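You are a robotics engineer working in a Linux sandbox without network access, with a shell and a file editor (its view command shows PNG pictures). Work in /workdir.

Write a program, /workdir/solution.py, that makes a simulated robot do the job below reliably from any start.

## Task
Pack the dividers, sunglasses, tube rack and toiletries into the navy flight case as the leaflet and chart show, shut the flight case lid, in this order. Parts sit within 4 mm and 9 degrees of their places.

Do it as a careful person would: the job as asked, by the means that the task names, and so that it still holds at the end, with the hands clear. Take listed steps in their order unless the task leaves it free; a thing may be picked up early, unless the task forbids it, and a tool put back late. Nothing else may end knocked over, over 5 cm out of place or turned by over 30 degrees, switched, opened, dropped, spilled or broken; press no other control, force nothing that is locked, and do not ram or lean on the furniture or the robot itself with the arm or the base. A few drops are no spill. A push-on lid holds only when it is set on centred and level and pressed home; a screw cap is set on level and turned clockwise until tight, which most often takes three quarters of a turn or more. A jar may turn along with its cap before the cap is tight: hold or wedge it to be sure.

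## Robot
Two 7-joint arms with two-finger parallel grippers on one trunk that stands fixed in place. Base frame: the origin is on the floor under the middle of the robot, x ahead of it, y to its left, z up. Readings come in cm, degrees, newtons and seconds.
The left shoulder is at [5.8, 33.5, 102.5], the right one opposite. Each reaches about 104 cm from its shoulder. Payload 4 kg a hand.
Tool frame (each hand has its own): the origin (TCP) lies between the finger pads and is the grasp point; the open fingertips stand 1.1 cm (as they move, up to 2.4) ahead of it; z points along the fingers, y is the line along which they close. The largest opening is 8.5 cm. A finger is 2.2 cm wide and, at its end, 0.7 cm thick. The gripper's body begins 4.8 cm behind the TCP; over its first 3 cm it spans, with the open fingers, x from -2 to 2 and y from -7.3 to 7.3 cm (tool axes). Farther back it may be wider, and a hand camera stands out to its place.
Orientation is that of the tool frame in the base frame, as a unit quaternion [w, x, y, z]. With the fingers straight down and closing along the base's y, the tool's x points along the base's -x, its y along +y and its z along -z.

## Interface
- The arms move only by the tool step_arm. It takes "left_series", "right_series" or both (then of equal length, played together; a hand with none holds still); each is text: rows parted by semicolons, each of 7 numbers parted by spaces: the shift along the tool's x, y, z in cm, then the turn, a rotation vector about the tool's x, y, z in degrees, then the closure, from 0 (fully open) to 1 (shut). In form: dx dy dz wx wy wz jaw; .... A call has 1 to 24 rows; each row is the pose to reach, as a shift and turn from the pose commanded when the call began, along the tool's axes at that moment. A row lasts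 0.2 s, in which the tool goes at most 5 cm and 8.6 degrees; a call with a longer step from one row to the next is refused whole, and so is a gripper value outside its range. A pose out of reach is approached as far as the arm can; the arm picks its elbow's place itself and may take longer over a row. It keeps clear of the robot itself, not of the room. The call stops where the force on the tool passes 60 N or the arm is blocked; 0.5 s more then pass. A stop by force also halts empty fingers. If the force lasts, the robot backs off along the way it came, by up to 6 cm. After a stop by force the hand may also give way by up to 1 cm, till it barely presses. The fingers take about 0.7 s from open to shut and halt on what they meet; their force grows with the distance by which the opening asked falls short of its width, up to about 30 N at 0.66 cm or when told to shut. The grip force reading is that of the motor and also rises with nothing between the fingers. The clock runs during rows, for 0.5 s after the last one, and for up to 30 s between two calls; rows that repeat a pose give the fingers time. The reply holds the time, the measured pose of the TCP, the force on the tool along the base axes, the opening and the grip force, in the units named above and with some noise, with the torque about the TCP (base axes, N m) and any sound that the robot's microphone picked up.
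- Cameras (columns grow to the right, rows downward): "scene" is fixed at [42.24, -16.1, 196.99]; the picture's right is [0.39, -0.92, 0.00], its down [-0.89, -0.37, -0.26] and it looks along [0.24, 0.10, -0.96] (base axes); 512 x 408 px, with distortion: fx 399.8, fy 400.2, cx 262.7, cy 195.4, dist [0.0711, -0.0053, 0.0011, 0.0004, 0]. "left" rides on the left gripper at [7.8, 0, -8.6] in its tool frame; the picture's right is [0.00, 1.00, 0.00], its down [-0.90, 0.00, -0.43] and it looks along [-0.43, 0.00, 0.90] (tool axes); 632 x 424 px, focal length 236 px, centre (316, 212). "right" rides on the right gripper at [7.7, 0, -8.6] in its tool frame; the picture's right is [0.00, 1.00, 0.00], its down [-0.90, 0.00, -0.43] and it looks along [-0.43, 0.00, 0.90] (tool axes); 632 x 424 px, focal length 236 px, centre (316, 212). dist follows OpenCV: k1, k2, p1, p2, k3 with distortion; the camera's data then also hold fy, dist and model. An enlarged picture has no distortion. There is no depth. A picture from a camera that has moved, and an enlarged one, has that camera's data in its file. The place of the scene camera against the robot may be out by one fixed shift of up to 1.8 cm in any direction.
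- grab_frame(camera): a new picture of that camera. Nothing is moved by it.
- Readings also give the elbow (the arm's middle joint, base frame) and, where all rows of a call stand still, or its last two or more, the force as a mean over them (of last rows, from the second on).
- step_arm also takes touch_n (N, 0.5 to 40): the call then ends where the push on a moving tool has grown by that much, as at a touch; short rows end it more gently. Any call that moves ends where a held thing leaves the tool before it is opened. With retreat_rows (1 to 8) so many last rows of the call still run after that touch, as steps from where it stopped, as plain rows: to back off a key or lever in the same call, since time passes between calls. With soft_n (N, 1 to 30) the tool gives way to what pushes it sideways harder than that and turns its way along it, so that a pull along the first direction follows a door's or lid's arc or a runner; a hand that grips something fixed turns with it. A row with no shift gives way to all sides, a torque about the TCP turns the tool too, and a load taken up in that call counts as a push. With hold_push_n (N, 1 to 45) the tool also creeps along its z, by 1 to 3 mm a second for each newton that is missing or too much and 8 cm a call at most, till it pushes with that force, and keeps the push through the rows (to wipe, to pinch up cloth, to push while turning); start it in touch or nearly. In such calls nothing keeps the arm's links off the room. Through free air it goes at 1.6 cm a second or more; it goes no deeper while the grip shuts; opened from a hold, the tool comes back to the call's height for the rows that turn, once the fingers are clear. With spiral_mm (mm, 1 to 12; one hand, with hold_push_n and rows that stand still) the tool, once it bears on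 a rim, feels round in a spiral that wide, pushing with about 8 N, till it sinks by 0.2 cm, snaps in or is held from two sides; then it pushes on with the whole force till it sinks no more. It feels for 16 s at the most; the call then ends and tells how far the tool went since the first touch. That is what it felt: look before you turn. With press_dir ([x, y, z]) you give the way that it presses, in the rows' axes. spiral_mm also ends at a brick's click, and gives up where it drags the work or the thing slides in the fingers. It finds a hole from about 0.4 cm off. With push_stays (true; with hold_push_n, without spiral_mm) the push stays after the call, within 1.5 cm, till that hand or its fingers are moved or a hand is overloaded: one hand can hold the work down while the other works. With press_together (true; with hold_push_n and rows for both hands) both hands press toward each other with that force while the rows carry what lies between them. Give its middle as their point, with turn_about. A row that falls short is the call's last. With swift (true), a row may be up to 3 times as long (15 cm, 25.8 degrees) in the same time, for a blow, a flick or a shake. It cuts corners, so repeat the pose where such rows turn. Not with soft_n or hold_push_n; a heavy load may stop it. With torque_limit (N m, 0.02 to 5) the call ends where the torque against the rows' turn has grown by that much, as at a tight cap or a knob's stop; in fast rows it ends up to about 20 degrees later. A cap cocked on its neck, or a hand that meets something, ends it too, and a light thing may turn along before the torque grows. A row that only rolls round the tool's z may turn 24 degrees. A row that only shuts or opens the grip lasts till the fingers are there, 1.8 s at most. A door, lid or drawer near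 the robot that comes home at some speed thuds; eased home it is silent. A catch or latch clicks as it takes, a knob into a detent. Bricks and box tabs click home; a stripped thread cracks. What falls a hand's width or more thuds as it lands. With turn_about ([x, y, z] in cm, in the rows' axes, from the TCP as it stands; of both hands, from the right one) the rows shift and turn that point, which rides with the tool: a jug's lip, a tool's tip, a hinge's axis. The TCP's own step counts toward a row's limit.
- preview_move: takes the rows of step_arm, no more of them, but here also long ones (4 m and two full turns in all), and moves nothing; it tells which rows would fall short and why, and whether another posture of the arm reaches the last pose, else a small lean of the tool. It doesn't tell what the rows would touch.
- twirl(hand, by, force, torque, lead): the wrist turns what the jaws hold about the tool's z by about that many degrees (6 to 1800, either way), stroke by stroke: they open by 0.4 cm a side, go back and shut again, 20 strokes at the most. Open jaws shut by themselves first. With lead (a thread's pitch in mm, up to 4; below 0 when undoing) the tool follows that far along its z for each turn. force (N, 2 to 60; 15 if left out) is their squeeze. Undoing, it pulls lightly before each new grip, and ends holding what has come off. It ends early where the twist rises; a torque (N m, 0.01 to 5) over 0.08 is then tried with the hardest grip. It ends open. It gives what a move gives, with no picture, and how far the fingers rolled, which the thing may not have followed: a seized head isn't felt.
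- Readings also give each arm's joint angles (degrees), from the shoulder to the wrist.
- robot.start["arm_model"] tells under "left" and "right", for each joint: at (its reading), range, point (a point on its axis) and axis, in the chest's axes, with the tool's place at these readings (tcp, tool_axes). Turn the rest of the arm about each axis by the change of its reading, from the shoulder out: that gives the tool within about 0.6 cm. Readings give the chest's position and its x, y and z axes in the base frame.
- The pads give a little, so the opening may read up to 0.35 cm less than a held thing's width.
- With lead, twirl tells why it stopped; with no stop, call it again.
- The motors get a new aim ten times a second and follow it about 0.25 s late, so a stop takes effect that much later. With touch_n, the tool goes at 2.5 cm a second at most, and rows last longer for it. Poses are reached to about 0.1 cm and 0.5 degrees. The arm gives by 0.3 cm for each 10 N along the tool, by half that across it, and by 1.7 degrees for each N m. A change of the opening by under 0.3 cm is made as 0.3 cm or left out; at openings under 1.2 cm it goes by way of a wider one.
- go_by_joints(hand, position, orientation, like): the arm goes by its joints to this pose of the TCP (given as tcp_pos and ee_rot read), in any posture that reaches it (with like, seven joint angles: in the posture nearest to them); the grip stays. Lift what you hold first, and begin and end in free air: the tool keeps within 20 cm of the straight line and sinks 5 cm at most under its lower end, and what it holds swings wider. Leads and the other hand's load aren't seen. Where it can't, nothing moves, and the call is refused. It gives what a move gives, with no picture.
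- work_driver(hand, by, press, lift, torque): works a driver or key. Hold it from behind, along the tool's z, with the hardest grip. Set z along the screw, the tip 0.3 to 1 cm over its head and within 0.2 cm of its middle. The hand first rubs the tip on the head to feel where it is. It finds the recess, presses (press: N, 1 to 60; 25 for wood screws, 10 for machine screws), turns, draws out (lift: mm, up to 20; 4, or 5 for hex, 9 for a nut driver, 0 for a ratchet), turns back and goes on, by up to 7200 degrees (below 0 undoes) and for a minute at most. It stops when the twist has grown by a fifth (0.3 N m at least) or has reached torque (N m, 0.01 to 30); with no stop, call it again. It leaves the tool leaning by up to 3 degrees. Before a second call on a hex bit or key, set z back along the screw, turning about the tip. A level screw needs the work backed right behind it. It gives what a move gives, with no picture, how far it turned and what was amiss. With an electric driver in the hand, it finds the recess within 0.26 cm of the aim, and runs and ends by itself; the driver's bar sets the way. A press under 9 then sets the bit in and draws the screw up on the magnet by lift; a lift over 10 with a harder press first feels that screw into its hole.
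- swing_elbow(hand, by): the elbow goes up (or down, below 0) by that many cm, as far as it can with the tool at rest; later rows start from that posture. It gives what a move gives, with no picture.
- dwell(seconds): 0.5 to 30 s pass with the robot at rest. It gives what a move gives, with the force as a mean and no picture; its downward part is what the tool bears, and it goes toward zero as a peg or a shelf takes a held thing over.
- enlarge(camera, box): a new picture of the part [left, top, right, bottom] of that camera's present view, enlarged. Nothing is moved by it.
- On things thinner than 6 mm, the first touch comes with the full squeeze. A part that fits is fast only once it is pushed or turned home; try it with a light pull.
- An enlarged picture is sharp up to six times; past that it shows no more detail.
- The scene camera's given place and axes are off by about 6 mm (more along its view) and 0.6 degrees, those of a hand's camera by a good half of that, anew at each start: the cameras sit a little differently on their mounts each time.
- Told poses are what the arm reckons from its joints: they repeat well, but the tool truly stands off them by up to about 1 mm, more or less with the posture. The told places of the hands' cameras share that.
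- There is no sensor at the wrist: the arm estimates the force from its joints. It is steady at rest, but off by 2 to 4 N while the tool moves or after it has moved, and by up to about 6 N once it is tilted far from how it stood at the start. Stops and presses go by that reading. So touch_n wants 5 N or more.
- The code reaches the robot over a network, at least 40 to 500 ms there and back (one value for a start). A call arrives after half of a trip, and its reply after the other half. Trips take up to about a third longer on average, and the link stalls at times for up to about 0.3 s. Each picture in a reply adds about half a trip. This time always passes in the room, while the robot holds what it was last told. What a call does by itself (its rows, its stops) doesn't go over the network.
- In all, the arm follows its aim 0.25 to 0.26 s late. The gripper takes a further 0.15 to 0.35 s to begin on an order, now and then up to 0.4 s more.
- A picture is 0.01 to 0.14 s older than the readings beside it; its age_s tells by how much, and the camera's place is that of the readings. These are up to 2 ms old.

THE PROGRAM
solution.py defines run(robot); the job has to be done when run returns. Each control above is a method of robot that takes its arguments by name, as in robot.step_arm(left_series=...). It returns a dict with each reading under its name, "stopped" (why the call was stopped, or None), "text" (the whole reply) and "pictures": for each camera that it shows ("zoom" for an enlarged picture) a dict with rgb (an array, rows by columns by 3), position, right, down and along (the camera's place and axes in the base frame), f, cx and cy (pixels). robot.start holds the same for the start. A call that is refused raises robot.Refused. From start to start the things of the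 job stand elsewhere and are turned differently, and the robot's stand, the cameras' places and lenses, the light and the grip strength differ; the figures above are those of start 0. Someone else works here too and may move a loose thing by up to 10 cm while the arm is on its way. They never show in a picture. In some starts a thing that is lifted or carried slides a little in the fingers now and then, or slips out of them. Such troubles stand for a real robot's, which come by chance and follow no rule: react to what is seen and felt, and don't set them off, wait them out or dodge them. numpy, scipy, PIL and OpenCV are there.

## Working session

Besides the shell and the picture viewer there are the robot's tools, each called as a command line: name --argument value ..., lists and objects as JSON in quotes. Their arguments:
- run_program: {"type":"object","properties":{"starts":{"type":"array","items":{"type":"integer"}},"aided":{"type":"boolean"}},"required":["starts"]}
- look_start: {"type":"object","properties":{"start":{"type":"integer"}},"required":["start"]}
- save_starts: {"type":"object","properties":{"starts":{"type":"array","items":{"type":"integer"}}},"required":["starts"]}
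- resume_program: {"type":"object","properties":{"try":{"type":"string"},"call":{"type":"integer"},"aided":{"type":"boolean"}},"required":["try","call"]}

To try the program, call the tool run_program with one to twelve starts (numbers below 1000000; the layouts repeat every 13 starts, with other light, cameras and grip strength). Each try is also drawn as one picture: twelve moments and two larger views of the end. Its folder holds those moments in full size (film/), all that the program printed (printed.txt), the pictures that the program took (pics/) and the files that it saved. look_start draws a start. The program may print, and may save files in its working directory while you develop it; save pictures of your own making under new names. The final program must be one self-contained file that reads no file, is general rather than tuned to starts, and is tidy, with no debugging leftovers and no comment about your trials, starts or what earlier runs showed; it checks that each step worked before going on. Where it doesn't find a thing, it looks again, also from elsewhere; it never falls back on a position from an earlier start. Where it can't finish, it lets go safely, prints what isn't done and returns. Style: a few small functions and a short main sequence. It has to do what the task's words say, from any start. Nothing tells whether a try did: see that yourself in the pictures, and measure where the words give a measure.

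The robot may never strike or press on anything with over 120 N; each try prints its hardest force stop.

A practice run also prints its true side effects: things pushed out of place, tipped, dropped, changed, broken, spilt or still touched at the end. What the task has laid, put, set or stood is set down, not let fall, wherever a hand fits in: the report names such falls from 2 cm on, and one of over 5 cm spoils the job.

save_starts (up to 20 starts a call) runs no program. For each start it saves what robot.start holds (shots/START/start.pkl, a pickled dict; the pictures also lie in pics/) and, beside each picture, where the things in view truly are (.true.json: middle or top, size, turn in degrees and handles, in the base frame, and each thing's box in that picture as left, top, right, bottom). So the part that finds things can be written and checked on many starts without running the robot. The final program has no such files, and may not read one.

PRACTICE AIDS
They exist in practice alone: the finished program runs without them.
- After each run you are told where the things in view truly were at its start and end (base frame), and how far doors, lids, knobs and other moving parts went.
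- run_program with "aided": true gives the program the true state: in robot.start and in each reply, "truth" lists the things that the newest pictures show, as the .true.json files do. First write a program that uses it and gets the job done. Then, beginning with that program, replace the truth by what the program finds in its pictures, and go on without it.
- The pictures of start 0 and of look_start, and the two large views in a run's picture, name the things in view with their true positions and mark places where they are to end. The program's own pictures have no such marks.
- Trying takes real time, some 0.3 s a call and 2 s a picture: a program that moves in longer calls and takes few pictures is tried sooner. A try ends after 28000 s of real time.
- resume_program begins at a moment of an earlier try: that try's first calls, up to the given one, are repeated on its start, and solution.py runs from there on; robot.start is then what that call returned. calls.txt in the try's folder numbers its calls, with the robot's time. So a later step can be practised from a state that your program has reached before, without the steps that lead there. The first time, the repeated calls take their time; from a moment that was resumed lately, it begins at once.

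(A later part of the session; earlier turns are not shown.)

run_program --starts '[0,1,2,3,4,5,6,7,9,10,11,12]'

```text
start 0: the program ran to its end; ended at 623 s after 435 calls; force stops 0; side effects: none; picture: runs/012_start0/film.png
truly, at the start (base frame, cm): tan divider middle [56.1, 32.4, 76.1], turned -92.0 degrees; tan divider middle [50.3, 33.3, 75.5], turned 104.0 degrees; tan divider middle [66.5, 32.1, 76.1], turned -92.0 degrees; folded white sunglasses middle [53.3, 14.0, 76.5], turned -99.0 degrees; folded green sunglasses middle [71.6, 31.9, 77.1], turned -92.0 degrees; folded yellow sunglasses middle [83.5, 36.2, 76.9], turned 163.0 degrees; cream tube rack middle [77.6, -18.7, 76.0], turned -95.0 degrees; sun cream tube middle [54.0, -35.3, 78.4], turned 4.0 degrees; night cream tube middle [56.6, -19.8, 78.1], turned 118.0 degrees; foot cream tube middle [93.1, -36.1, 78.4], turned -179.0 degrees; face wash tube middle [89.1, -31.1, 78.1], turned 69.0 degrees; hand gel bottle middle [61.6, -36.4, 77.7], turned 165.0 degrees; perfume roller middle [60.9, -30.3, 77.6], turned 24.0 degrees; lip balm stick middle [65.3, -17.6, 77.2], turned -99.0 degrees; eye drop bottle middle [70.4, -29.2, 77.0], turned -74.0 degrees; mint tin middle [62.7, -45.8, 75.3], turned -16.0 degrees
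truly, at the end (base frame, cm): tan divider middle [56.1, 32.4, 76.1], turned -92.0 degrees; tan divider middle [50.3, 33.3, 75.5], turned 104.0 degrees; tan divider middle [66.5, 32.1, 76.1], turned -92.0 degrees; folded white sunglasses middle [49.9, 14.6, 75.0], turned -105.0 degrees; folded green sunglasses middle [71.6, 31.9, 77.1], turned -92.0 degrees; folded yellow sunglasses middle [83.5, 36.2, 76.9], turned 163.0 degrees; cream tube rack middle [67.9, -3.4, 76.5], turned -90.0 degrees; sun cream tube middle [61.4, -6.2, 78.8], turned -105.0 degrees; night cream tube middle [61.4, -0.6, 78.5], turned 80.0 degrees; foot cream tube middle [100.6, -36.7, 75.0], turned -162.0 degrees; face wash tube middle [89.1, -31.1, 78.1], turned 69.0 degrees; hand gel bottle middle [70.0, -6.3, 78.2], turned -152.0 degrees; perfume roller middle [70.1, -0.5, 78.1], turned -43.0 degrees; lip balm stick middle [74.5, -6.3, 77.7], turned 61.0 degrees; eye drop bottle middle [67.2, -31.6, 75.2], turned 104.0 degrees; mint tin middle [55.7, -15.5, 76.0], turned 118.0 degrees

start 1: the program ran to its end; ended at 453 s after 253 calls; force stops 0; side effects: none; picture: runs/012_start1/film.png
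truly, at the start (base frame, cm): tan divider middle [56.9, 46.7, 76.1], turned -96.0 degrees; tan divider middle [62.0, 46.1, 76.1], turned -96.0 degrees; tan divider middle [67.2, 45.6, 76.1], turned -96.0 degrees; folded white sunglasses middle [77.2, 35.7, 76.9], turned 16.0 degrees; folded green sunglasses middle [52.2, 25.2, 76.5], turned -63.0 degrees; folded yellow sunglasses middle [88.2, 46.5, 75.0], turned 81.0 degrees; cream tube rack middle [74.7, -7.0, 76.0], turned -92.0 degrees; sun cream tube middle [81.4, -15.9, 78.4], turned 100.0 degrees; night cream tube middle [75.2, -20.4, 78.1], turned -128.0 degrees; foot cream tube middle [87.8, -9.4, 78.4], turned 21.0 degrees; face wash tube middle [65.8, -27.4, 78.1], turned 156.0 degrees; hand gel bottle middle [60.3, -18.2, 77.7], turned 128.0 degrees; perfume roller middle [67.7, -18.1, 77.6], turned -15.0 degrees; lip balm stick middle [80.1, -25.3, 77.2], turned -101.0 degrees; eye drop bottle middle [76.5, -35.8, 77.0], turned -83.0 degrees; mint tin middle [53.5, 7.6, 75.3], turned 1.0 degrees
truly, at the end (base frame, cm): tan divider middle [74.2, 20.2, 76.0], turned 90.0 degrees; tan divider middle [70.6, 20.1, 76.0], turned 90.0 degrees; tan divider middle [67.0, 20.1, 76.0], turned 90.0 degrees; folded white sunglasses middle [76.0, 20.2, 77.0], turned -91.0 degrees; folded green sunglasses middle [72.5, 20.2, 77.0], turned -90.0 degrees; folded yellow sunglasses middle [88.2, 46.5, 75.0], turned 82.0 degrees; cream tube rack middle [74.7, -7.0, 76.0], turned -92.0 degrees; sun cream tube middle [81.4, -15.9, 78.4], turned 100.0 degrees; night cream tube middle [75.2, -20.4, 78.1], turned -128.0 degrees; foot cream tube middle [87.8, -9.4, 78.4], turned 21.0 degrees; face wash tube middle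 [65.8, -27.4, 78.1], turned 156.0 degrees; hand gel bottle middle [60.3, -18.2, 77.7], turned 128.0 degrees; perfume roller middle [67.7, -18.1, 77.6], turned -15.0 degrees; lip balm stick middle [80.1, -25.3, 77.2], turned -101.0 degrees; eye drop bottle middle [76.5, -35.8, 77.0], turned -83.0 degrees; mint tin middle [53.5, 7.6, 75.3], turned 1.0 degrees

start 2: the program ran to its end; ended at 600 s after 417 calls; force stops 0; side effects: none; picture: runs/012_start2/film.png
truly, at the start (base frame, cm): tan divider middle [60.5, 41.4, 76.1], turned -90.0 degrees; tan divider middle [65.7, 41.4, 76.1], turned -90.0 degrees; tan divider middle [55.8, 44.1, 75.5], turned -94.0 degrees; folded white sunglasses middle [71.6, 45.4, 77.1], turned -95.0 degrees; folded green sunglasses middle [76.1, 41.4, 77.1], turned -90.0 degrees; folded yellow sunglasses middle [90.1, 38.9, 76.9], turned 132.0 degrees; cream tube rack middle [78.0, -7.2, 76.0], turned -90.0 degrees; sun cream tube middle [74.6, -25.3, 78.4], turned -78.0 degrees; night cream tube middle [71.3, -35.6, 78.1], turned 1.0 degrees; foot cream tube middle [91.3, -10.3, 78.4], turned 43.0 degrees; face wash tube middle [66.1, -20.1, 78.1], turned 16.0 degrees; hand gel bottle middle [85.3, -25.0, 77.7], turned 52.0 degrees; perfume roller middle [64.6, -4.4, 77.6], turned -162.0 degrees; lip balm stick middle [58.2, -3.0, 77.2], turned -30.0 degrees; eye drop bottle middle [59.0, 20.6, 77.0], turned 159.0 degrees; mint tin middle [58.7, -9.6, 75.3], turned -33.0 degrees
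truly, at the end (base frame, cm): tan divider middle [79.2, 20.2, 76.0], turned -90.0 degrees; tan divider middle [72.0, 20.2, 76.0], turned -90.0 degrees; tan divider middle [75.6, 20.2, 76.0], turned -90.0 degrees; folded white sunglasses middle [71.6, 45.4, 77.1], turned -95.0 degrees; folded green sunglasses middle [77.5, 20.1, 77.0], turned -90.0 degrees; folded yellow sunglasses middle [62.2, -29.9, 76.5], turned 46.0 degrees; cream tube rack middle [78.0, -7.2, 76.0], turned -90.0 degrees; sun cream tube middle [74.6, -25.3, 78.4], turned -78.0 degrees; night cream tube middle [71.3, -35.6, 78.1], turned 1.0 degrees; foot cream tube middle [91.3, -10.3, 78.4], turned 43.0 degrees; face wash tube middle [66.1, -20.1, 78.1], turned 16.0 degrees; hand gel bottle middle [85.3, -25.0, 77.7], turned 52.0 degrees; perfume roller middle [64.6, -4.4, 77.6], turned -162.0 degrees; lip balm stick middle [58.2, -3.0, 77.2], turned -30.0 degrees; eye drop bottle middle [59.0, 20.6, 77.0], turned 159.0 degrees; mint tin middle [58.7, -9.6, 75.3], turned -33.0 degrees

start 3: the program ran to its end; ended at 343 s after 228 calls; force stops 0; side effects: none; picture: runs/012_start3/film.png
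truly, at the start (base frame, cm): tan divider middle [49.1, 22.8, 75.5], turned -90.0 degrees; tan divider middle [59.8, 29.7, 76.1], turned -92.0 degrees; tan divider middle [65.0, 29.5, 76.1], turned -92.0 degrees; folded white sunglasses middle [75.4, 29.1, 77.1], turned -92.0 degrees; folded green sunglasses middle [70.2, 29.3, 77.1], turned -92.0 degrees; folded yellow sunglasses middle [85.2, 26.4, 75.7], turned -86.0 degrees; sun cream tube middle [59.6, -30.0, 78.4], turned 112.0 degrees; night cream tube middle [58.4, -38.8, 78.1], turned 80.0 degrees; foot cream tube middle [78.6, -36.8, 78.4], turned -23.0 degrees; face wash tube middle [52.2, -35.2, 78.1], turned -19.0 degrees; hand gel bottle middle [63.1, -35.9, 77.7], turned -175.0 degrees; perfume roller middle [65.7, -29.8, 77.6], turned 74.0 degrees; lip balm stick middle [78.6, -28.9, 77.2], turned -60.0 degrees; eye drop bottle middle [53.9, -26.2, 77.0], turned 72.0 degrees; mint tin middle [75.3, -17.9, 75.3], turned -32.0 degrees; earplug pot middle [53.7, -12.5, 75.5], turned 60.0 degrees
truly, at the end (base frame, cm): tan divider middle [74.2, 5.2, 76.0], turned -90.0 degrees; tan divider middle [70.6, 5.2, 76.0], turned 90.0 degrees; tan divider middle [67.0, 5.1, 76.0], turned 90.0 degrees; folded white sunglasses middle [76.1, 5.1, 77.0], turned -90.0 degrees; folded green sunglasses middle [72.5, 5.1, 77.0], turned -90.0 degrees; folded yellow sunglasses middle [85.2, 26.4, 75.7], turned -86.0 degrees; cream tube rack middle [94.6, -3.2, 76.0], turned 51.0 degrees; sun cream tube middle [59.6, -30.0, 78.4], turned 112.0 degrees; night cream tube middle [58.4, -38.8, 78.1], turned 80.0 degrees; foot cream tube middle [78.6, -36.8, 78.4], turned -23.0 degrees; face wash tube middle [52.2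, -35.2, 78.1], turned -19.0 degrees; hand gel bottle middle [63.1, -35.9, 77.7], turned -175.0 degrees; perfume roller middle [65.7, -29.8, 77.6], turned 74.0 degrees; lip balm stick middle [78.6, -28.9, 77.2], turned -60.0 degrees; eye drop bottle middle [53.9, -26.2, 77.0], turned 72.0 degrees; mint tin middle [75.3, -17.9, 75.3], turned -32.0 degrees

start 4: the program ran to its end; ended at 364 s after 217 calls; force stops 0; side effects: none; picture: runs/012_start4/film.png
truly, at the start (base frame, cm): tan divider middle [50.9, 26.8, 75.9], turned -103.0 degrees; tan divider middle [91.0, 37.1, 75.5], turned 99.0 degrees; tan divider middle [65.2, 34.7, 76.1], turned -87.0 degrees; folded white sunglasses middle [75.6, 35.2, 77.1], turned -87.0 degrees; folded green sunglasses middle [70.4, 34.9, 77.1], turned -87.0 degrees; folded yellow sunglasses middle [87.4, 31.0, 75.0], turned -80.0 degrees; cream tube rack middle [73.6, -11.0, 76.0], turned -84.0 degrees; sun cream tube middle [49.8, -32.7, 78.4], turned 61.0 degrees; night cream tube middle [74.2, -21.4, 78.1], turned -9.0 degrees; foot cream tube middle [55.2, -8.0, 78.4], turned -91.0 degrees; face wash tube middle [70.5, -33.9, 78.1], turned 1.0 degrees; hand gel bottle middle [52.9, 4.9, 77.7], turned -69.0 degrees; perfume roller middle [56.8, -15.6, 77.6], turned 90.0 degrees; lip balm stick middle [63.2, -42.0, 77.2], turned -1.0 degrees; eye drop bottle middle [78.4, -29.6, 77.0], turned 123.0 degrees; mint tin middle [56.8, -32.0, 75.3], turned -101.0 degrees
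truly, at the end (base frame, cm): tan divider middle [67.0, 15.1, 76.0], turned 90.0 degrees; tan divider middle [74.2, 15.2, 76.0], turned 90.0 degrees; tan divider middle [70.6, 15.2, 76.0], turned 90.0 degrees; folded white sunglasses middle [76.0, 15.2, 77.0], turned -89.0 degrees; folded green sunglasses middle [70.4, 34.9, 77.1], turned -87.0 degrees; folded yellow sunglasses middle [87.4, 31.0, 75.0], turned -80.0 degrees; cream tube rack middle [73.6, -11.0, 76.0], turned -84.0 degrees; sun cream tube middle [49.8, -32.7, 78.4], turned 61.0 degrees; night cream tube middle [74.2, -21.4, 78.1], turned -9.0 degrees; foot cream tube middle [55.2, -8.0, 78.4], turned -91.0 degrees; face wash tube middle [70.5, -33.9, 78.1], turned 1.0 degrees; hand gel bottle middle [52.9, 4.9, 77.7], turned -69.0 degrees; perfume roller middle [56.8, -15.6, 77.6], turned 90.0 degrees; lip balm stick middle [63.2, -42.0, 77.2], turned -1.0 degrees; eye drop bottle middle [78.4, -29.6, 77.0], turned 123.0 degrees; mint tin middle [56.8, -32.0, 75.3], turned -101.0 degrees

start 5: the program ran to its end; ended at 325 s after 212 calls; force stops 0; side effects: none; picture: runs/012_start5/film.png
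truly, at the start (base frame, cm): tan divider middle [56.6, 30.6, 76.1], turned -88.0 degrees; tan divider middle [64.2, 29.9, 76.1], turned -90.0 degrees; tan divider middle [49.8, 40.2, 75.5], turned -99.0 degrees; folded white sunglasses middle [77.3, 31.2, 77.1], turned -88.0 degrees; folded green sunglasses middle [70.0, 45.9, 76.5], turned -22.0 degrees; folded yellow sunglasses middle [84.0, 35.3, 77.1], turned 89.0 degrees; cream tube rack middle [73.0, -17.2, 76.0], turned -90.0 degrees; sun cream tube middle [56.2, -14.4, 78.4], turned 12.0 degrees; night cream tube middle [68.5, -39.3, 78.1], turned 100.0 degrees; foot cream tube middle [77.5, -25.5, 78.4], turned -14.0 degrees; face wash tube middle [63.6, -32.6, 78.1], turned -46.0 degrees; hand gel bottle middle [76.5, -30.8, 77.7], turned -149.0 degrees; perfume roller middle [90.0, -17.2, 77.6], turned -55.0 degrees; lip balm stick middle [76.2, -39.9, 77.2], turned -82.0 degrees; eye drop bottle middle [86.3, -28.9, 77.0], turned 6.0 degrees; mint tin middle [59.8, -25.2, 75.3], turned -179.0 degrees
truly, at the end (base frame, cm): tan divider middle [74.2, 10.2, 76.0], turned -90.0 degrees; tan divider middle [67.0, 10.2, 76.0], turned -90.0 degrees; tan divider middle [70.6, 10.2, 76.0], turned 90.0 degrees; folded white sunglasses middle [76.0, 10.2, 77.0], turned -90.0 degrees; folded green sunglasses middle [70.0, 45.9, 76.5], turned -22.0 degrees; folded yellow sunglasses middle [84.0, 35.3, 77.1], turned 89.0 degrees; cream tube rack middle [73.0, -17.2, 76.0], turned -90.0 degrees; sun cream tube middle [56.2, -14.4, 78.4], turned 12.0 degrees; night cream tube middle [68.5, -39.3, 78.1], turned 100.0 degrees; foot cream tube middle [77.5, -25.5, 78.4], turned -14.0 degrees; face wash tube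 middle [63.6, -32.6, 78.1], turned -46.0 degrees; hand gel bottle middle [76.5, -30.8, 77.7], turned -149.0 degrees; perfume roller middle [90.0, -17.2, 77.6], turned -55.0 degrees; lip balm stick middle [76.2, -39.9, 77.2], turned -82.0 degrees; eye drop bottle middle [86.3, -28.9, 77.0], turned 6.0 degrees; mint tin middle [59.8, -25.2, 75.3], turned -179.0 degrees

start 6: the program ran to its end; ended at 646 s after 387 calls; force stops 0; side effects: tube rack is still touched; picture: runs/012_start6/film.png
truly, at the start (base frame, cm): tan divider middle [54.5, 11.0, 75.5], turned -85.0 degrees; tan divider middle [53.2, 43.7, 75.5], turned 51.0 degrees; tan divider middle [65.9, 33.2, 76.1], turned -98.0 degrees; folded white sunglasses middle [76.2, 31.8, 77.1], turned -98.0 degrees; folded green sunglasses middle [72.6, 31.8, 77.1], turned -98.0 degrees; folded yellow sunglasses middle [85.5, 35.9, 76.9], turned -59.0 degrees; cream tube rack middle [71.0, -17.7, 76.0], turned -90.0 degrees; sun cream tube middle [61.1, -34.9, 78.4], turned 51.0 degrees; night cream tube middle [52.5, -3.7, 78.1], turned 58.0 degrees; foot cream tube middle [83.7, -18.1, 78.4], turned -77.0 degrees; face wash tube middle [82.4, -38.5, 78.1], turned -58.0 degrees; hand gel bottle middle [69.8, -41.2, 77.7], turned -85.0 degrees; perfume roller middle [70.6, -28.3, 77.6], turned 115.0 degrees; lip balm stick middle [66.5, -34.6, 77.2], turned -36.0 degrees; eye drop bottle middle [90.3, -45.2, 77.0], turned 61.0 degrees; mint tin middle [56.7, -22.5, 75.3], turned -131.0 degrees
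truly, at the end (base frame, cm): tan divider middle [54.5, 11.0, 75.5], turned -85.0 degrees; tan divider middle [53.2, 43.7, 75.5], turned 51.0 degrees; tan divider middle [65.9, 33.2, 76.1], turned -98.0 degrees; folded white sunglasses middle [76.2, 31.8, 77.1], turned -98.0 degrees; folded green sunglasses middle [72.6, 31.8, 77.1], turned -98.0 degrees; folded yellow sunglasses middle [85.5, 35.9, 76.9], turned -59.0 degrees; cream tube rack middle [62.0, -15.8, 77.5], turned -72.0 degrees; sun cream tube middle [77.8, -14.0, 78.4], turned 84.0 degrees; night cream tube middle [73.8, 10.0, 75.5], turned 12.0 degrees; foot cream tube middle [76.1, -19.5, 75.0], turned 175.0 degrees; face wash tube middle [73.0, -21.4, 78.0], turned 67.0 degrees; hand gel bottle middle [73.7, -17.7, 76.8], turned -54.0 degrees; perfume roller middle [68.1, -12.8, 77.8], turned -35.0 degrees; lip balm stick middle [75.7, -12.7, 75.2], turned -45.0 degrees; eye drop bottle middle [61.5, -9.7, 76.1], turned -11.0 degrees; mint tin middle [57.2, -23.3, 75.3], turned -126.0 degrees

start 7: the program ran to its end; ended at 398 s after 238 calls; force stops 0; side effects: none; picture: runs/012_start7/film.png
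truly, at the start (base frame, cm): tan divider middle [52.0, 37.7, 76.0], turned 59.0 degrees; tan divider middle [71.3, 23.4, 75.5], turned -180.0 degrees; tan divider middle [65.8, 35.1, 76.1], turned -87.0 degrees; folded white sunglasses middle [76.1, 35.7, 77.1], turned -87.0 degrees; folded green sunglasses middle [70.9, 35.4, 77.1], turned -87.0 degrees; folded yellow sunglasses middle [87.7, 40.7, 75.4], turned 59.0 degrees; cream tube rack middle [71.1, -15.6, 76.0], turned -87.0 degrees; sun cream tube middle [68.4, -46.4, 78.4], turned -135.0 degrees; night cream tube middle [67.7, -27.2, 78.1], turned 162.0 degrees; foot cream tube middle [69.5, -35.1, 78.4], turned 133.0 degrees; face wash tube middle [83.8, -24.8, 78.1], turned 16.0 degrees; hand gel bottle middle [60.6, -26.6, 77.7], turned -23.0 degrees; perfume roller middle [58.6, -33.1, 77.6], turned 83.0 degrees; lip balm stick middle [74.8, -37.2, 77.2], turned 18.0 degrees; eye drop bottle middle [55.1, -25.5, 77.0], turned -110.0 degrees; mint tin middle [55.4, -16.6, 75.3], turned 61.0 degrees
truly, at the end (base frame, cm): tan divider middle [70.6, 10.2, 76.0], turned -90.0 degrees; tan divider middle [74.2, 10.2, 76.0], turned -90.0 degrees; tan divider middle [67.0, 10.1, 76.0], turned 90.0 degrees; folded white sunglasses middle [75.9, 10.1, 77.0], turned -90.0 degrees; folded green sunglasses middle [72.4, 10.2, 77.0], turned -90.0 degrees; folded yellow sunglasses middle [90.8, 46.4, 75.0], turned 63.0 degrees; cream tube rack middle [71.1, -15.6, 76.0], turned -87.0 degrees; sun cream tube middle [68.4, -46.4, 78.4], turned -135.0 degrees; night cream tube middle [67.7, -27.2, 78.1], turned 162.0 degrees; foot cream tube middle [69.5, -35.1, 78.4], turned 133.0 degrees; face wash tube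 middle [83.8, -24.8, 78.1], turned 16.0 degrees; hand gel bottle middle [60.6, -26.6, 77.7], turned -23.0 degrees; perfume roller middle [58.6, -33.1, 77.6], turned 83.0 degrees; lip balm stick middle [74.8, -37.2, 77.2], turned 18.0 degrees; eye drop bottle middle [55.1, -25.5, 77.0], turned -110.0 degrees; mint tin middle [55.4, -16.6, 75.3], turned 61.0 degrees

start 9: the program ran to its end; ended at 648 s after 413 calls; force stops 1, the hardest at 63 N; side effects: none; picture: runs/012_start9/film.png
truly, at the start (base frame, cm): tan divider middle [55.0, 32.0, 76.1], turned -90.0 degrees; tan divider middle [60.1, 39.6, 76.1], turned 90.0 degrees; tan divider middle [51.1, 28.4, 75.5], turned -93.0 degrees; folded white sunglasses middle [76.2, 27.2, 77.1], turned -83.0 degrees; folded green sunglasses middle [73.1, 41.6, 76.8], turned 133.0 degrees; folded yellow sunglasses middle [88.7, 25.8, 76.5], turned -95.0 degrees; cream tube rack middle [71.5, -18.5, 76.0], turned 99.0 degrees; sun cream tube middle [54.0, -13.7, 78.4], turned 126.0 degrees; night cream tube middle [69.5, -28.6, 78.1], turned 82.0 degrees; foot cream tube middle [68.8, -34.6, 78.4], turned 107.0 degrees; face wash tube middle [73.9, -35.3, 78.1], turned 122.0 degrees; hand gel bottle middle [83.6, -39.2, 77.7], turned -4.0 degrees; perfume roller middle [64.6, -40.7, 77.6], turned -2.0 degrees; lip balm stick middle [90.3, -17.4, 77.2], turned 0.0 degrees; eye drop bottle middle [52.8, -41.6, 77.0], turned -69.0 degrees; mint tin middle [54.5, -24.5, 75.3], turned -105.0 degrees
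truly, at the end (base frame, cm): tan divider middle [55.0, 32.0, 76.1], turned -90.0 degrees; tan divider middle [60.1, 39.6, 76.1], turned 90.0 degrees; tan divider middle [51.1, 28.4, 75.5], turned -93.0 degrees; folded white sunglasses middle [76.2, 27.2, 77.1], turned -83.0 degrees; folded green sunglasses middle [73.1, 41.6, 76.8], turned 133.0 degrees; folded yellow sunglasses middle [88.7, 25.8, 76.5], turned -95.0 degrees; cream tube rack middle [67.6, -13.7, 76.0], turned 90.0 degrees; sun cream tube middle [64.0, -22.6, 78.4], turned -79.0 degrees; night cream tube middle [67.2, -22.4, 75.0], turned -136.0 degrees; foot cream tube middle [69.9, -21.3, 78.4], turned 101.0 degrees; face wash tube middle [69.8, -16.4, 78.1], turned -98.0 degrees; hand gel bottle middle [93.9, -22.3, 75.2], turned 97.0 degrees; perfume roller middle [73.6, -15.6, 79.1], turned 20.0 degrees; lip balm stick middle [78.8, -20.2, 77.2], turned 13.0 degrees; eye drop bottle middle [70.2, -29.3, 75.2], turned -46.0 degrees; mint tin middle [67.9, 5.8, 75.8], turned -150.0 degrees

start 10: the program ran to its end; ended at 683 s after 448 calls; force stops 0; side effects: none; picture: runs/012_start10/film.png
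truly, at the start (base frame, cm): tan divider middle [52.1, 30.5, 76.1], turned 61.0 degrees; tan divider middle [60.2, 27.0, 76.1], turned -90.0 degrees; tan divider middle [54.8, 8.9, 75.5], turned 90.0 degrees; folded white sunglasses middle [71.8, 41.4, 76.5], turned -12.0 degrees; folded green sunglasses middle [70.3, 24.4, 77.1], turned 95.0 degrees; folded yellow sunglasses middle [89.9, 22.1, 76.5], turned 55.0 degrees; cream tube rack middle [73.7, -24.6, 76.0], turned -90.0 degrees; sun cream tube middle [68.5, -42.3, 78.4], turned 26.0 degrees; night cream tube middle [55.9, -32.2, 78.1], turned 52.0 degrees; foot cream tube middle [66.4, -48.8, 78.4], turned -140.0 degrees; face wash tube middle [84.7, -40.0, 78.1], turned -136.0 degrees; hand gel bottle middle [85.5, -47.2, 77.7], turned -166.0 degrees; perfume roller middle [72.3, -50.3, 77.6], turned 46.0 degrees; eye drop bottle middle [58.9, -27.0, 77.0], turned -164.0 degrees; mint tin middle [75.4, -36.7, 75.3], turned -5.0 degrees; earplug pot middle [57.3, -39.0, 75.5], turned 125.0 degrees
truly, at the end (base frame, cm): tan divider middle [52.1, 30.5, 76.1], turned 61.0 degrees; tan divider middle [60.2, 27.0, 76.1], turned -90.0 degrees; tan divider middle [54.8, 8.9, 75.5], turned 90.0 degrees; folded white sunglasses middle [71.8, 41.4, 76.5], turned -12.0 degrees; folded green sunglasses middle [70.3, 24.4, 77.1], turned 95.0 degrees; folded yellow sunglasses middle [89.9, 22.1, 76.5], turned 55.0 degrees; cream tube rack middle [67.9, -8.0, 76.5], turned 90.0 degrees; sun cream tube middle [61.3, -10.9, 78.8], turned -93.0 degrees; night cream tube middle [61.2, -5.2, 78.5], turned -90.0 degrees; foot cream tube middle [65.7, -10.8, 78.8], turned 91.0 degrees; face wash tube middle [65.6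, -5.2, 78.5], turned -87.0 degrees; hand gel bottle middle [70.1, -10.9, 78.2], turned -106.0 degrees; perfume roller middle [70.1, -5.1, 78.1], turned -120.0 degrees; eye drop bottle middle [74.5, -5.3, 77.5], turned -79.0 degrees; mint tin middle [61.9, 10.4, 75.8], turned -89.0 degrees; earplug pot middle [61.9, 5.2, 76.0], turned 77.0 degrees

start 11: the program ran to its end; ended at 719 s after 449 calls; force stops 0; side effects: eye drops on the floor; mint tin on the floor; picture: runs/012_start11/film.png
truly, at the start (base frame, cm): tan divider middle [56.0, 41.0, 76.1], turned -91.0 degrees; tan divider middle [51.0, 41.6, 75.5], turned 96.0 degrees; tan divider middle [66.4, 40.9, 76.1], turned -91.0 degrees; folded white sunglasses middle [76.8, 40.8, 77.1], turned -91.0 degrees; folded green sunglasses middle [72.1, 43.3, 77.1], turned -97.0 degrees; folded yellow sunglasses middle [82.0, 40.7, 77.1], turned -91.0 degrees; cream tube rack middle [82.1, -13.3, 76.0], turned 92.0 degrees; sun cream tube middle [83.9, -25.3, 78.4], turned 52.0 degrees; night cream tube middle [71.1, -34.9, 78.1], turned -83.0 degrees; foot cream tube middle [77.3, -33.8, 78.4], turned -63.0 degrees; face wash tube middle [55.4, -20.3, 78.1], turned -133.0 degrees; hand gel bottle middle [64.4, -12.7, 77.7], turned 171.0 degrees; perfume roller middle [66.3, -22.9, 77.6], turned 28.0 degrees; lip balm stick middle [71.7, -28.9, 77.2], turned 137.0 degrees; eye drop bottle middle [66.0, -28.4, 77.0], turned 104.0 degrees; mint tin middle [52.9, -8.8, 75.3], turned 78.0 degrees
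truly, at the end (base frame, cm): tan divider middle [56.0, 41.0, 76.1], turned -91.0 degrees; tan divider middle [51.0, 41.6, 75.5], turned 96.0 degrees; tan divider middle [66.4, 40.9, 76.1], turned -91.0 degrees; folded white sunglasses middle [76.8, 40.8, 77.1], turned -91.0 degrees; folded green sunglasses middle [72.2, 43.4, 77.1], turned -95.0 degrees; folded yellow sunglasses middle [82.0, 40.7, 77.1], turned -91.0 degrees; cream tube rack middle [88.4, -17.9, 76.0], turned 89.0 degrees; sun cream tube middle [94.6, -11.0, 75.0], turned -81.0 degrees; night cream tube middle [95.2, -15.8, 76.5], turned 82.0 degrees; foot cream tube middle [90.0, -6.4, 75.0], turned -53.0 degrees; face wash tube middle [83.9, -17.2, 76.5], turned -160.0 degrees; hand gel bottle middle [76.6, -8.9, 75.2], turned 52.0 degrees; perfume roller middle [74.4, -13.7, 75.2], turned 98.0 degrees; lip balm stick middle [72.1, -11.0, 75.2], turned 90.0 degrees; eye drop bottle middle [20.1, -74.1, 1.2], turned 94.0 degrees; mint tin middle [117.5, 36.7, 3.8], turned 93.0 degrees

start 12: the program ran to its end; ended at 277 s after 179 calls; force stops 0; side effects: none; picture: runs/012_start12/film.png
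truly, at the start (base frame, cm): tan divider middle [55.3, 20.3, 76.1], turned -79.0 degrees; tan divider middle [60.4, 21.3, 76.1], turned -79.0 degrees; tan divider middle [66.2, 18.7, 76.1], turned 101.0 degrees; folded white sunglasses middle [75.7, 24.3, 77.1], turned -79.0 degrees; folded green sunglasses middle [73.2, 18.8, 77.1], turned -77.0 degrees; folded yellow sunglasses middle [87.6, 27.6, 75.4], turned 61.0 degrees; cream tube rack middle [72.8, -28.6, 76.0], turned -88.0 degrees; sun cream tube middle [62.9, -51.0, 78.4], turned 60.0 degrees; night cream tube middle [53.1, -27.4, 78.1], turned 179.0 degrees; foot cream tube middle [76.8, -52.3, 78.4], turned -153.0 degrees; face wash tube middle [92.2, -18.3, 78.1], turned -57.0 degrees; hand gel bottle middle [50.5, -37.7, 77.7], turned -3.0 degrees; perfume roller middle [58.6, -28.8, 77.6], turned -167.0 degrees; lip balm stick middle [64.9, -38.8, 77.2], turned 40.0 degrees; eye drop bottle middle [63.8, -45.0, 77.0], turned 175.0 degrees; mint tin middle [77.1, -42.4, 75.3], turned -55.0 degrees
truly, at the end (base frame, cm): tan divider middle [74.2, 0.2, 76.0], turned -90.0 degrees; tan divider middle [67.0, 0.1, 76.0], turned -90.0 degrees; tan divider middle [70.6, 0.2, 76.0], turned -90.0 degrees; folded white sunglasses middle [76.1, 25.5, 77.1], turned -75.0 degrees; folded green sunglasses middle [70.2, 18.0, 76.6], turned -69.0 degrees; folded yellow sunglasses middle [88.4, 28.3, 75.4], turned 60.0 degrees; cream tube rack middle [72.8, -28.6, 76.0], turned -88.0 degrees; sun cream tube middle [62.9, -51.0, 78.4], turned 60.0 degrees; night cream tube middle [53.1, -27.4, 78.1], turned 179.0 degrees; foot cream tube middle [76.8, -52.3, 78.4], turned -153.0 degrees; face wash tube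 middle [92.2, -18.3, 78.1], turned -57.0 degrees; hand gel bottle middle [50.5, -37.7, 77.7], turned -3.0 degrees; perfume roller middle [58.6, -28.8, 77.6], turned -167.0 degrees; lip balm stick middle [64.9, -38.8, 77.2], turned 40.0 degrees; eye drop bottle middle [63.8, -45.0, 77.0], turned 175.0 degrees; mint tin middle [77.1, -42.4, 75.3], turned -55.0 degrees
```

```bash
cd /workdir; cat /tmp/ps.txt | cut -c1-130; for k in 0 1 2 3 4 5 6 7 9 10 11 12; do echo "$k $(grep missing runs/012_start$k/printed_full.txt | cut -c1-90) $(grep ^time runs/012_start$k/printed_full.txt | sed -n '1p;$p' | tr '\n' ' ') $(grep 'Trouble:' runs/012_start$k/printed_full.txt | cut -c20-100 | tr '\n' ';')"; done; grep -v '^  found\|^time\|miss \|rests' runs/012_start10/printed_full.txt | grep 'grip\|put\|down\|spiral\|touched\|askew' | cut -c1-130
```

```text
USER       PID %CPU %MEM    VSZ   RSS TTY      STAT START   TIME COMMAND
               total        used        free      shared  buff/cache   available
Mem:            3984        2074        1483          13         655        1910
Swap:              0           0           0
0 missing ['white sunglasses'] case [68.03  4.99 73.83] [-0.14  0.4  -0.56  0.01 -0.32  0.22 time 236.22 39.64 time 507.63 58.38 622.5   the right arm finds no clear way (np.float64(0.9370807413073048), 3.0, np.float6; the right arm finds no clear way (1.5, 3.0, 3.0); the right arm was stopped on its way: stopped (right hand): the held thing left ; the right arm finds no clear way (1.5, 3.0, np.float64(2.4999999693318324));
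1 missing [] case [68.08 14.92 73.84] [-0.29 -0.23  0.18  0.08  0.13 -0.16] [-0.03 -0.2  -0. time 231.86 30.94 time 399.43 44.36 452.4   no hand can take the yellow sunglasses;
2 missing ['white sunglasses'] case [73.06 15.   73.88] [-0.12  0.17 -0.09  0.06  0.39 -0.1  time 260.85 39.38 time 519.42 78.04 599.0  
3 missing ['tube rack'] case [68.    0.01 73.92] [-0.53 -0.23  0.28 -0.24 -0.02  0.23] [-0.0 time 205.36 35.46 time 349.51 48.6 342.5   no hand can take the yellow sunglasses;
4 missing ['yellow sunglasses'] case [68.    9.96 73.87] [-0.01  0.06  0.38  0.17 -0.33 -0.2 time 265.89 40.89 time 391.92 51.91 363.9   the left arm finds no clear way (np.float64(0.7966279776125552), np.float64(1.13;
5 missing [] case [68.06  4.91 73.99] [-0.03 -0.08  0.03 -0.13  0.12 -0.29] [ 0.19 -0.19 -0. time 256.99 39.21 time 368.52 49.5 325.0   the left arm finds no clear way (np.float64(0.8430530600899202), np.float64(1.20; the left arm finds no clear way (np.float64(0.8430530600899202), np.float64(1.20;
6 missing ['white sunglasses', 'green sunglasses', 'yellow sunglasses'] case [67.98  4.96 74 time 274.88 45.14 time 512.98 63.32 645.9   the right arm was stopped on its way: stopped (right hand): the held thing left ; the right arm finds no clear way (1.5, 3.0, np.float64(2.5003027767014276)); the plug is not where it was; the fingers missed the mint tin;
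7 missing [] case [68.09  4.96 73.87] [-0.78  0.3   0.79  0.28 -0.04 -0.38] [-0.29 -0.28  0. time 246.24 38.5 time 404.77 57.2 396.9   the yellow sunglasses is not where it was;
9 missing [] case [68.04  5.   73.87] [-0.13 -0.26 -0.05  0.14 -0.14 -0.28] [-0.1   0.1   0. time 252.72 38.33 time 533.71 63.59 647.7   the fingers missed the tube rack; the right arm finds no clear way (np.float64(0.8691824084387527), 3.0, np.float6; the right arm finds no clear way (np.float64(1.4067037273334988), 3.0, np.float6; the left arm finds no clear way (np.float64(0.9649330220546687), 3.0, np.float64; the right arm finds no clear way (1.5, 3.0, np.float64(2.4999998523421456));
10 missing [] case [68.01  0.03 73.85] [ 0.1   0.18 -0.12 -0.24 -0.15  0.24] [-0.11  0.13  0. time 211.76 31.63 time 496.69 50.43 682.4   no hand can take the lip balm;
11 missing ['white sunglasses', 'green sunglasses'] case [68.04  9.97 73.88] [ 0.27  0.1   0. time 258.02 41.26 time 555.07 62.26 719.3   the fingers missed the tube rack; the left arm finds no clear way (1.5, 3.0, 3.0); the left arm finds no clear way (1.5, 3.0, np.float64(2.4999996797883672));
12 missing [] case [67.98 -5.01 73.89] [ 0.16 -0.06  0.19 -0.03 -0.43  0.32] [-0.1  -0.21  0. time 227.89 31.52 time 332.23 53.15 276.5   the white sunglasses is not where it was; the green sunglasses is not where it was; no hand can take the yellow sunglasses;
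tube rack right grip [0. 0. 3.] 0.72 t0 h-77 r0 cost 0.04 opening 4.2
  gripped 0.79 of 0.72 20.7 [-1.8 -0.4 -0.5]
  askew [0.02 0.45]
  put t0 h-145 r-179 packing True
  down True [-0.02  0.08  0.    0.25  0.02 -0.29] [-2.6  0.5  2.2]
sun cream right grip [0.  0.  7.1] 1.2 t0 h-117 r-155 cost 0.01 opening 4.7
  gripped 1.33 of 1.2 20.6 [-2.1  0.7  0.3]
  askew [0.18 1.95]
  put t1 h149 r86 packing True
  down True [-0.06 -0.04 -0.06 -0.25  0.16 -0.01] [-0.2  0.8  1.6]
night cream right grip [0.  0.  6.5] 1.2 t0 h166 r-123 cost 0.01 opening 4.7
  gripped 1.44 of 1.2 20.8 [-1.9  0.  -0.8]
  askew [0.14 1.02]
  put t1 h71 r91 packing True
  down True [-0.   -0.06 -0.08 -0.26 -0.03 -0.15] [-2.   1.3  2.7]
foot cream right grip [0.  0.  7.1] 1.2 t0 h-58 r-138 cost 0.01 opening 4.7
  gripped 1.3 of 1.2 20.7 [-0.4  0.5 -0.3]
  askew [0.08 0.66]
  put t0 h95 r94 packing True
  down True [ 0.05 -0.06 -0.05 -0.04 -0.15 -0.2 ] [-1.5 -1.7  2.2]
face wash right grip [0.  0.  6.5] 1.2 t24 h39 r-140 cost 0.25 opening 4.7
  gripped 1.44 of 1.2 20.6 [-2.4  1.8 -3.4]
  askew [0.09 0.19]
  put t25 h95 r-90 packing True
  down True [-0.06 -0.03 -0.1  -0.09  0.07  0.03] [-2.3  0.1  0.7]
hand gel right grip [0.  0.  6.8] 1.8 t25 h25 r-153 cost 0.27 opening 5.3
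  gripped 1.76 of 1.8 20.7 [-2.5  2.3 -1.2]
  askew [0.18 1.64]
  put t24 h85 r-94 packing True
  down True [ 0.02 -0.02  0.02  0.04  0.05  0.03] [-1.3  1.8  0.7]
perfume right grip [0. 0. 6.] 2.4 t0 h-100 r-14 cost 0.01 opening 4.7
  gripped 2.38 of 2.4 20.6 [-0.9  0.6  0. ]
  askew [0.12 1.09]
  put t0 h95 r179 packing True
  down False [0.   0.05 0.03 0.2  0.01 0.09] [-0.3  1.9  1.6]
    side, grip = planner.first_hold()
eye drops right grip [0.  0.  5.4] 1.56 t7 h-43 r136 cost 0.03 opening 5.1
  gripped 1.58 of 1.56 20.5 [-2.2  0.6  0.1]
  askew [0.07 0.67]
  put t7 h42 r-131 packing True
  down True [-0.05 -0.02 -0.03 -0.19 -0.02  0.09] [-2.4 -0.9  2.1]
plug right grip [0.  0.  3.8] 4.0 t0 h-78 r-172 cost 0.11 opening 5.5
  gripped 4.0 of 4.0 21.3 [-0.6  0.1  0.2]
  askew [0.24 1.7 ]
  put t4 h112 r89 packing True
  down True [ 0.03  0.03 -0.06  0.01  0.19  0.2 ] [-3.   0.3  0.8]
earplug pot right grip [0.  0.  2.3] 3.2 t0 h124 r9 cost 0.01 opening 5.5
  gripped 3.2 of 3.2 21.2 [-1.2 -1.4  0.5]
  askew [0.04 1.71]
  put t0 h-64 r-38 packing True
  down True [ 0.05  0.05  0.02  0.07 -0.2   0.  ] [-1.5  0.4  1.3]
mint tin right grip [0.  0.  1.9] 4.0 t1 h39 r34 cost 0.19 opening 5.5
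  gripped 3.96 of 4.0 20.7 [-1.8 -2.3  0.4]
  askew [0.17 1.49]
  put t3 h-36 r-50 packing True
  down True [ 0.09  0.02  0.04 -0.31  0.09  0.11] [-0.9 -0.5  1.5]
```

```bash
cd /workdir; f(){ grep -v '^  found\|^time\|^    \|^  File\|^Trace\|^case\|^missing' runs/012_start$1/printed_full.txt | cut -c1-150; }; echo == 6; f 6 | head -9; echo == 9; f 9 | head -4;  echo == 11; f 11 | head -4; echo == 12; f 12 | grep -A12 '^white'; echo == 7; f 7 | grep -A12 '^yellow'; echo == 0; f 0 | grep -A7 '^foot\|^face\|^eye\|^mint' | grep -v miss; grep -B1 -A6 'foot cream 0' runs/012_start0/printed_full.txt | head -0
```

```text
== 6
tube rack right grip [0. 0. 3.] 0.72 t0 h3 r0 cost 0.04 opening 4.2
  confirm 0.91 246.23 [ 0.05  0.03 -0.06 -0.02 -0.01 -0.02] #2
  gripped 0.81 of 0.72 29.2 [ 0.1 -0.7  2.3]
  askew [0.14 0.37]
  measure [  0.88 224.51] hold [ 0.01  0.   -0.04 -0.27 -0.05 -0.  ] stand [ 0.    0.01 -0.01] #3
  put t0 h77 r0 packing True
a_geometry.Trouble: the right arm was stopped on its way: stopped (right hand): the held thing left the tool; the commanded pose is now the measured o
sun cream right grip [0.  0.  5.1] 2.9 t7 h-36 r143 cost 0.04 opening 6.4
  confirm 0.71 64.45 [-0.01 -0.   -0.09 -0.28 -0.3  -0.1 ] #4
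== 9
tube rack right grip [0. 0. 3.] 0.72 t0 h-84 r-171 cost 0.04 opening 4.2
  confirm 0.88 257.08 [-0.01 -0.09 -0.11  0.06  0.08 -0.09] #2
  gripped 0.0 of 0.72 30.5 [-0.1  0.1  0.5]
a_geometry.Trouble: the fingers missed the tube rack
== 11
tube rack right grip [0. 0. 3.] 0.72 t16 h2 r-177 cost 0.52 opening 4.2
  confirm 0.89 229.85 [ 0.02 -0.09  0.01 -0.2   0.13 -0.01] #2
  gripped 0.0 of 0.72 23.1 [ 1.   1.4 -0.3]
a_geometry.Trouble: the fingers missed the tube rack
== 12
white sunglasses left grip [-3.2  -0.02  3.2 ] 2.05 t16 h-76 r100 cost 1.85 opening 2.9
  confirm 0.25 180.22 [-0.19  0.31  0.19 -2.54  1.89 -2.97] #20
a_geometry.Trouble: the white sunglasses is not where it was
green sunglasses left grip [ 3.2  -0.02  3.8 ] 2.05 t15 h-71 r102 cost 2.4 opening 2.9
  confirm 0.11 206.07 [-0.7   0.63 -0.03  2.19  3.15  2.74] #21
a_geometry.Trouble: the green sunglasses is not where it was
a_geometry.Trouble: no hand can take the yellow sunglasses
== 7
yellow sunglasses left grip [-3.39  0.    2.5 ] 5.0 t23 h53 r59 cost 5.5 opening 5.9
  confirm 0.25 218.53 [-0.14 -0.19  0.01 -2.94 -0.54  2.53] #31
a_geometry.Trouble: the yellow sunglasses is not where it was
== 0
foot cream right grip [0.  0.  7.1] 1.2 t28 h4 r-175 cost 0.97 opening 4.7
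  confirm 0.57 43.43 [ 0.09 -0.21 -0.15 -0.76  2.41 -5.57] #23
  gripped 1.48 of 1.2 30.2 [-0.3  0.1 -3.1]
  askew [0.35 6.21]
  measure [ 0.5  29.84] hold [ 0.91  0.18  0.07 -2.35  2.76  0.07] stand [-0. -0.  0.] #24
  put t26 h84 r-89 packing True
refused it found no way there; nothing moved
refused it found no way there; nothing moved
--
face wash right grip [0.  0.  4.5] 2.9 t25 h-21 r158 cost 0.26 opening 6.4
refused it found no way there; nothing moved
refused it found no way there; nothing moved
refused it found no way there; nothing moved
refused it found no way there; nothing moved
a_geometry.Trouble: the right arm finds no clear way (1.5, 3.0, 3.0)
hand gel right grip [0.  0.  4.5] 2.4 t0 h14 r46 cost 0.02 opening 5.9
refused it found no way there; nothing moved
--
eye drops right grip [0.  0.  5.4] 1.56 t15 h-42 r137 cost 0.11 opening 5.1
  confirm 0.7 43.17 [ 0.01 -0.23 -0.17  0.05  0.36  1.26] #46
  gripped 1.6 of 1.56 29.8 [ 0.1  1.9 -2.3]
  askew [0.14 1.56]
  measure [ 0.54 29.87] hold [-0.01 -0.08  0.16 -0.34  2.27 -1.94] stand [ 0.  0. -0.] #47
  put t17 h42 r-133 packing True
a_geometry.Trouble: the right arm was stopped on its way: stopped (right hand): the held thing left the tool; the commanded pose is now the measured o
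plug right grip [0.  0.  3.8] 4.0 t8 h-30 r-22 cost 0.17 opening 6.3
--
mint tin right grip [0.  0.  2.4] 4.0 t7 h112 r-68 cost 0.03 opening 6.3
  confirm 0.53 57.04 [-0.08  0.11  0.01  0.55  0.15  1.96] #62
  gripped 3.96 of 4.0 30.0 [ 0.9 -0.1 -0.8]
  askew [0.07 2.2 ]
  measure [ 0.36 50.89] hold [-0.05 -0.02 -0.   -0.17 -1.05  1.32] stand [-0.  0. -0.] #63
  put t6 h46 r-130 packing True
refused it found no way there; nothing moved
refused it found no way there; nothing moved
```

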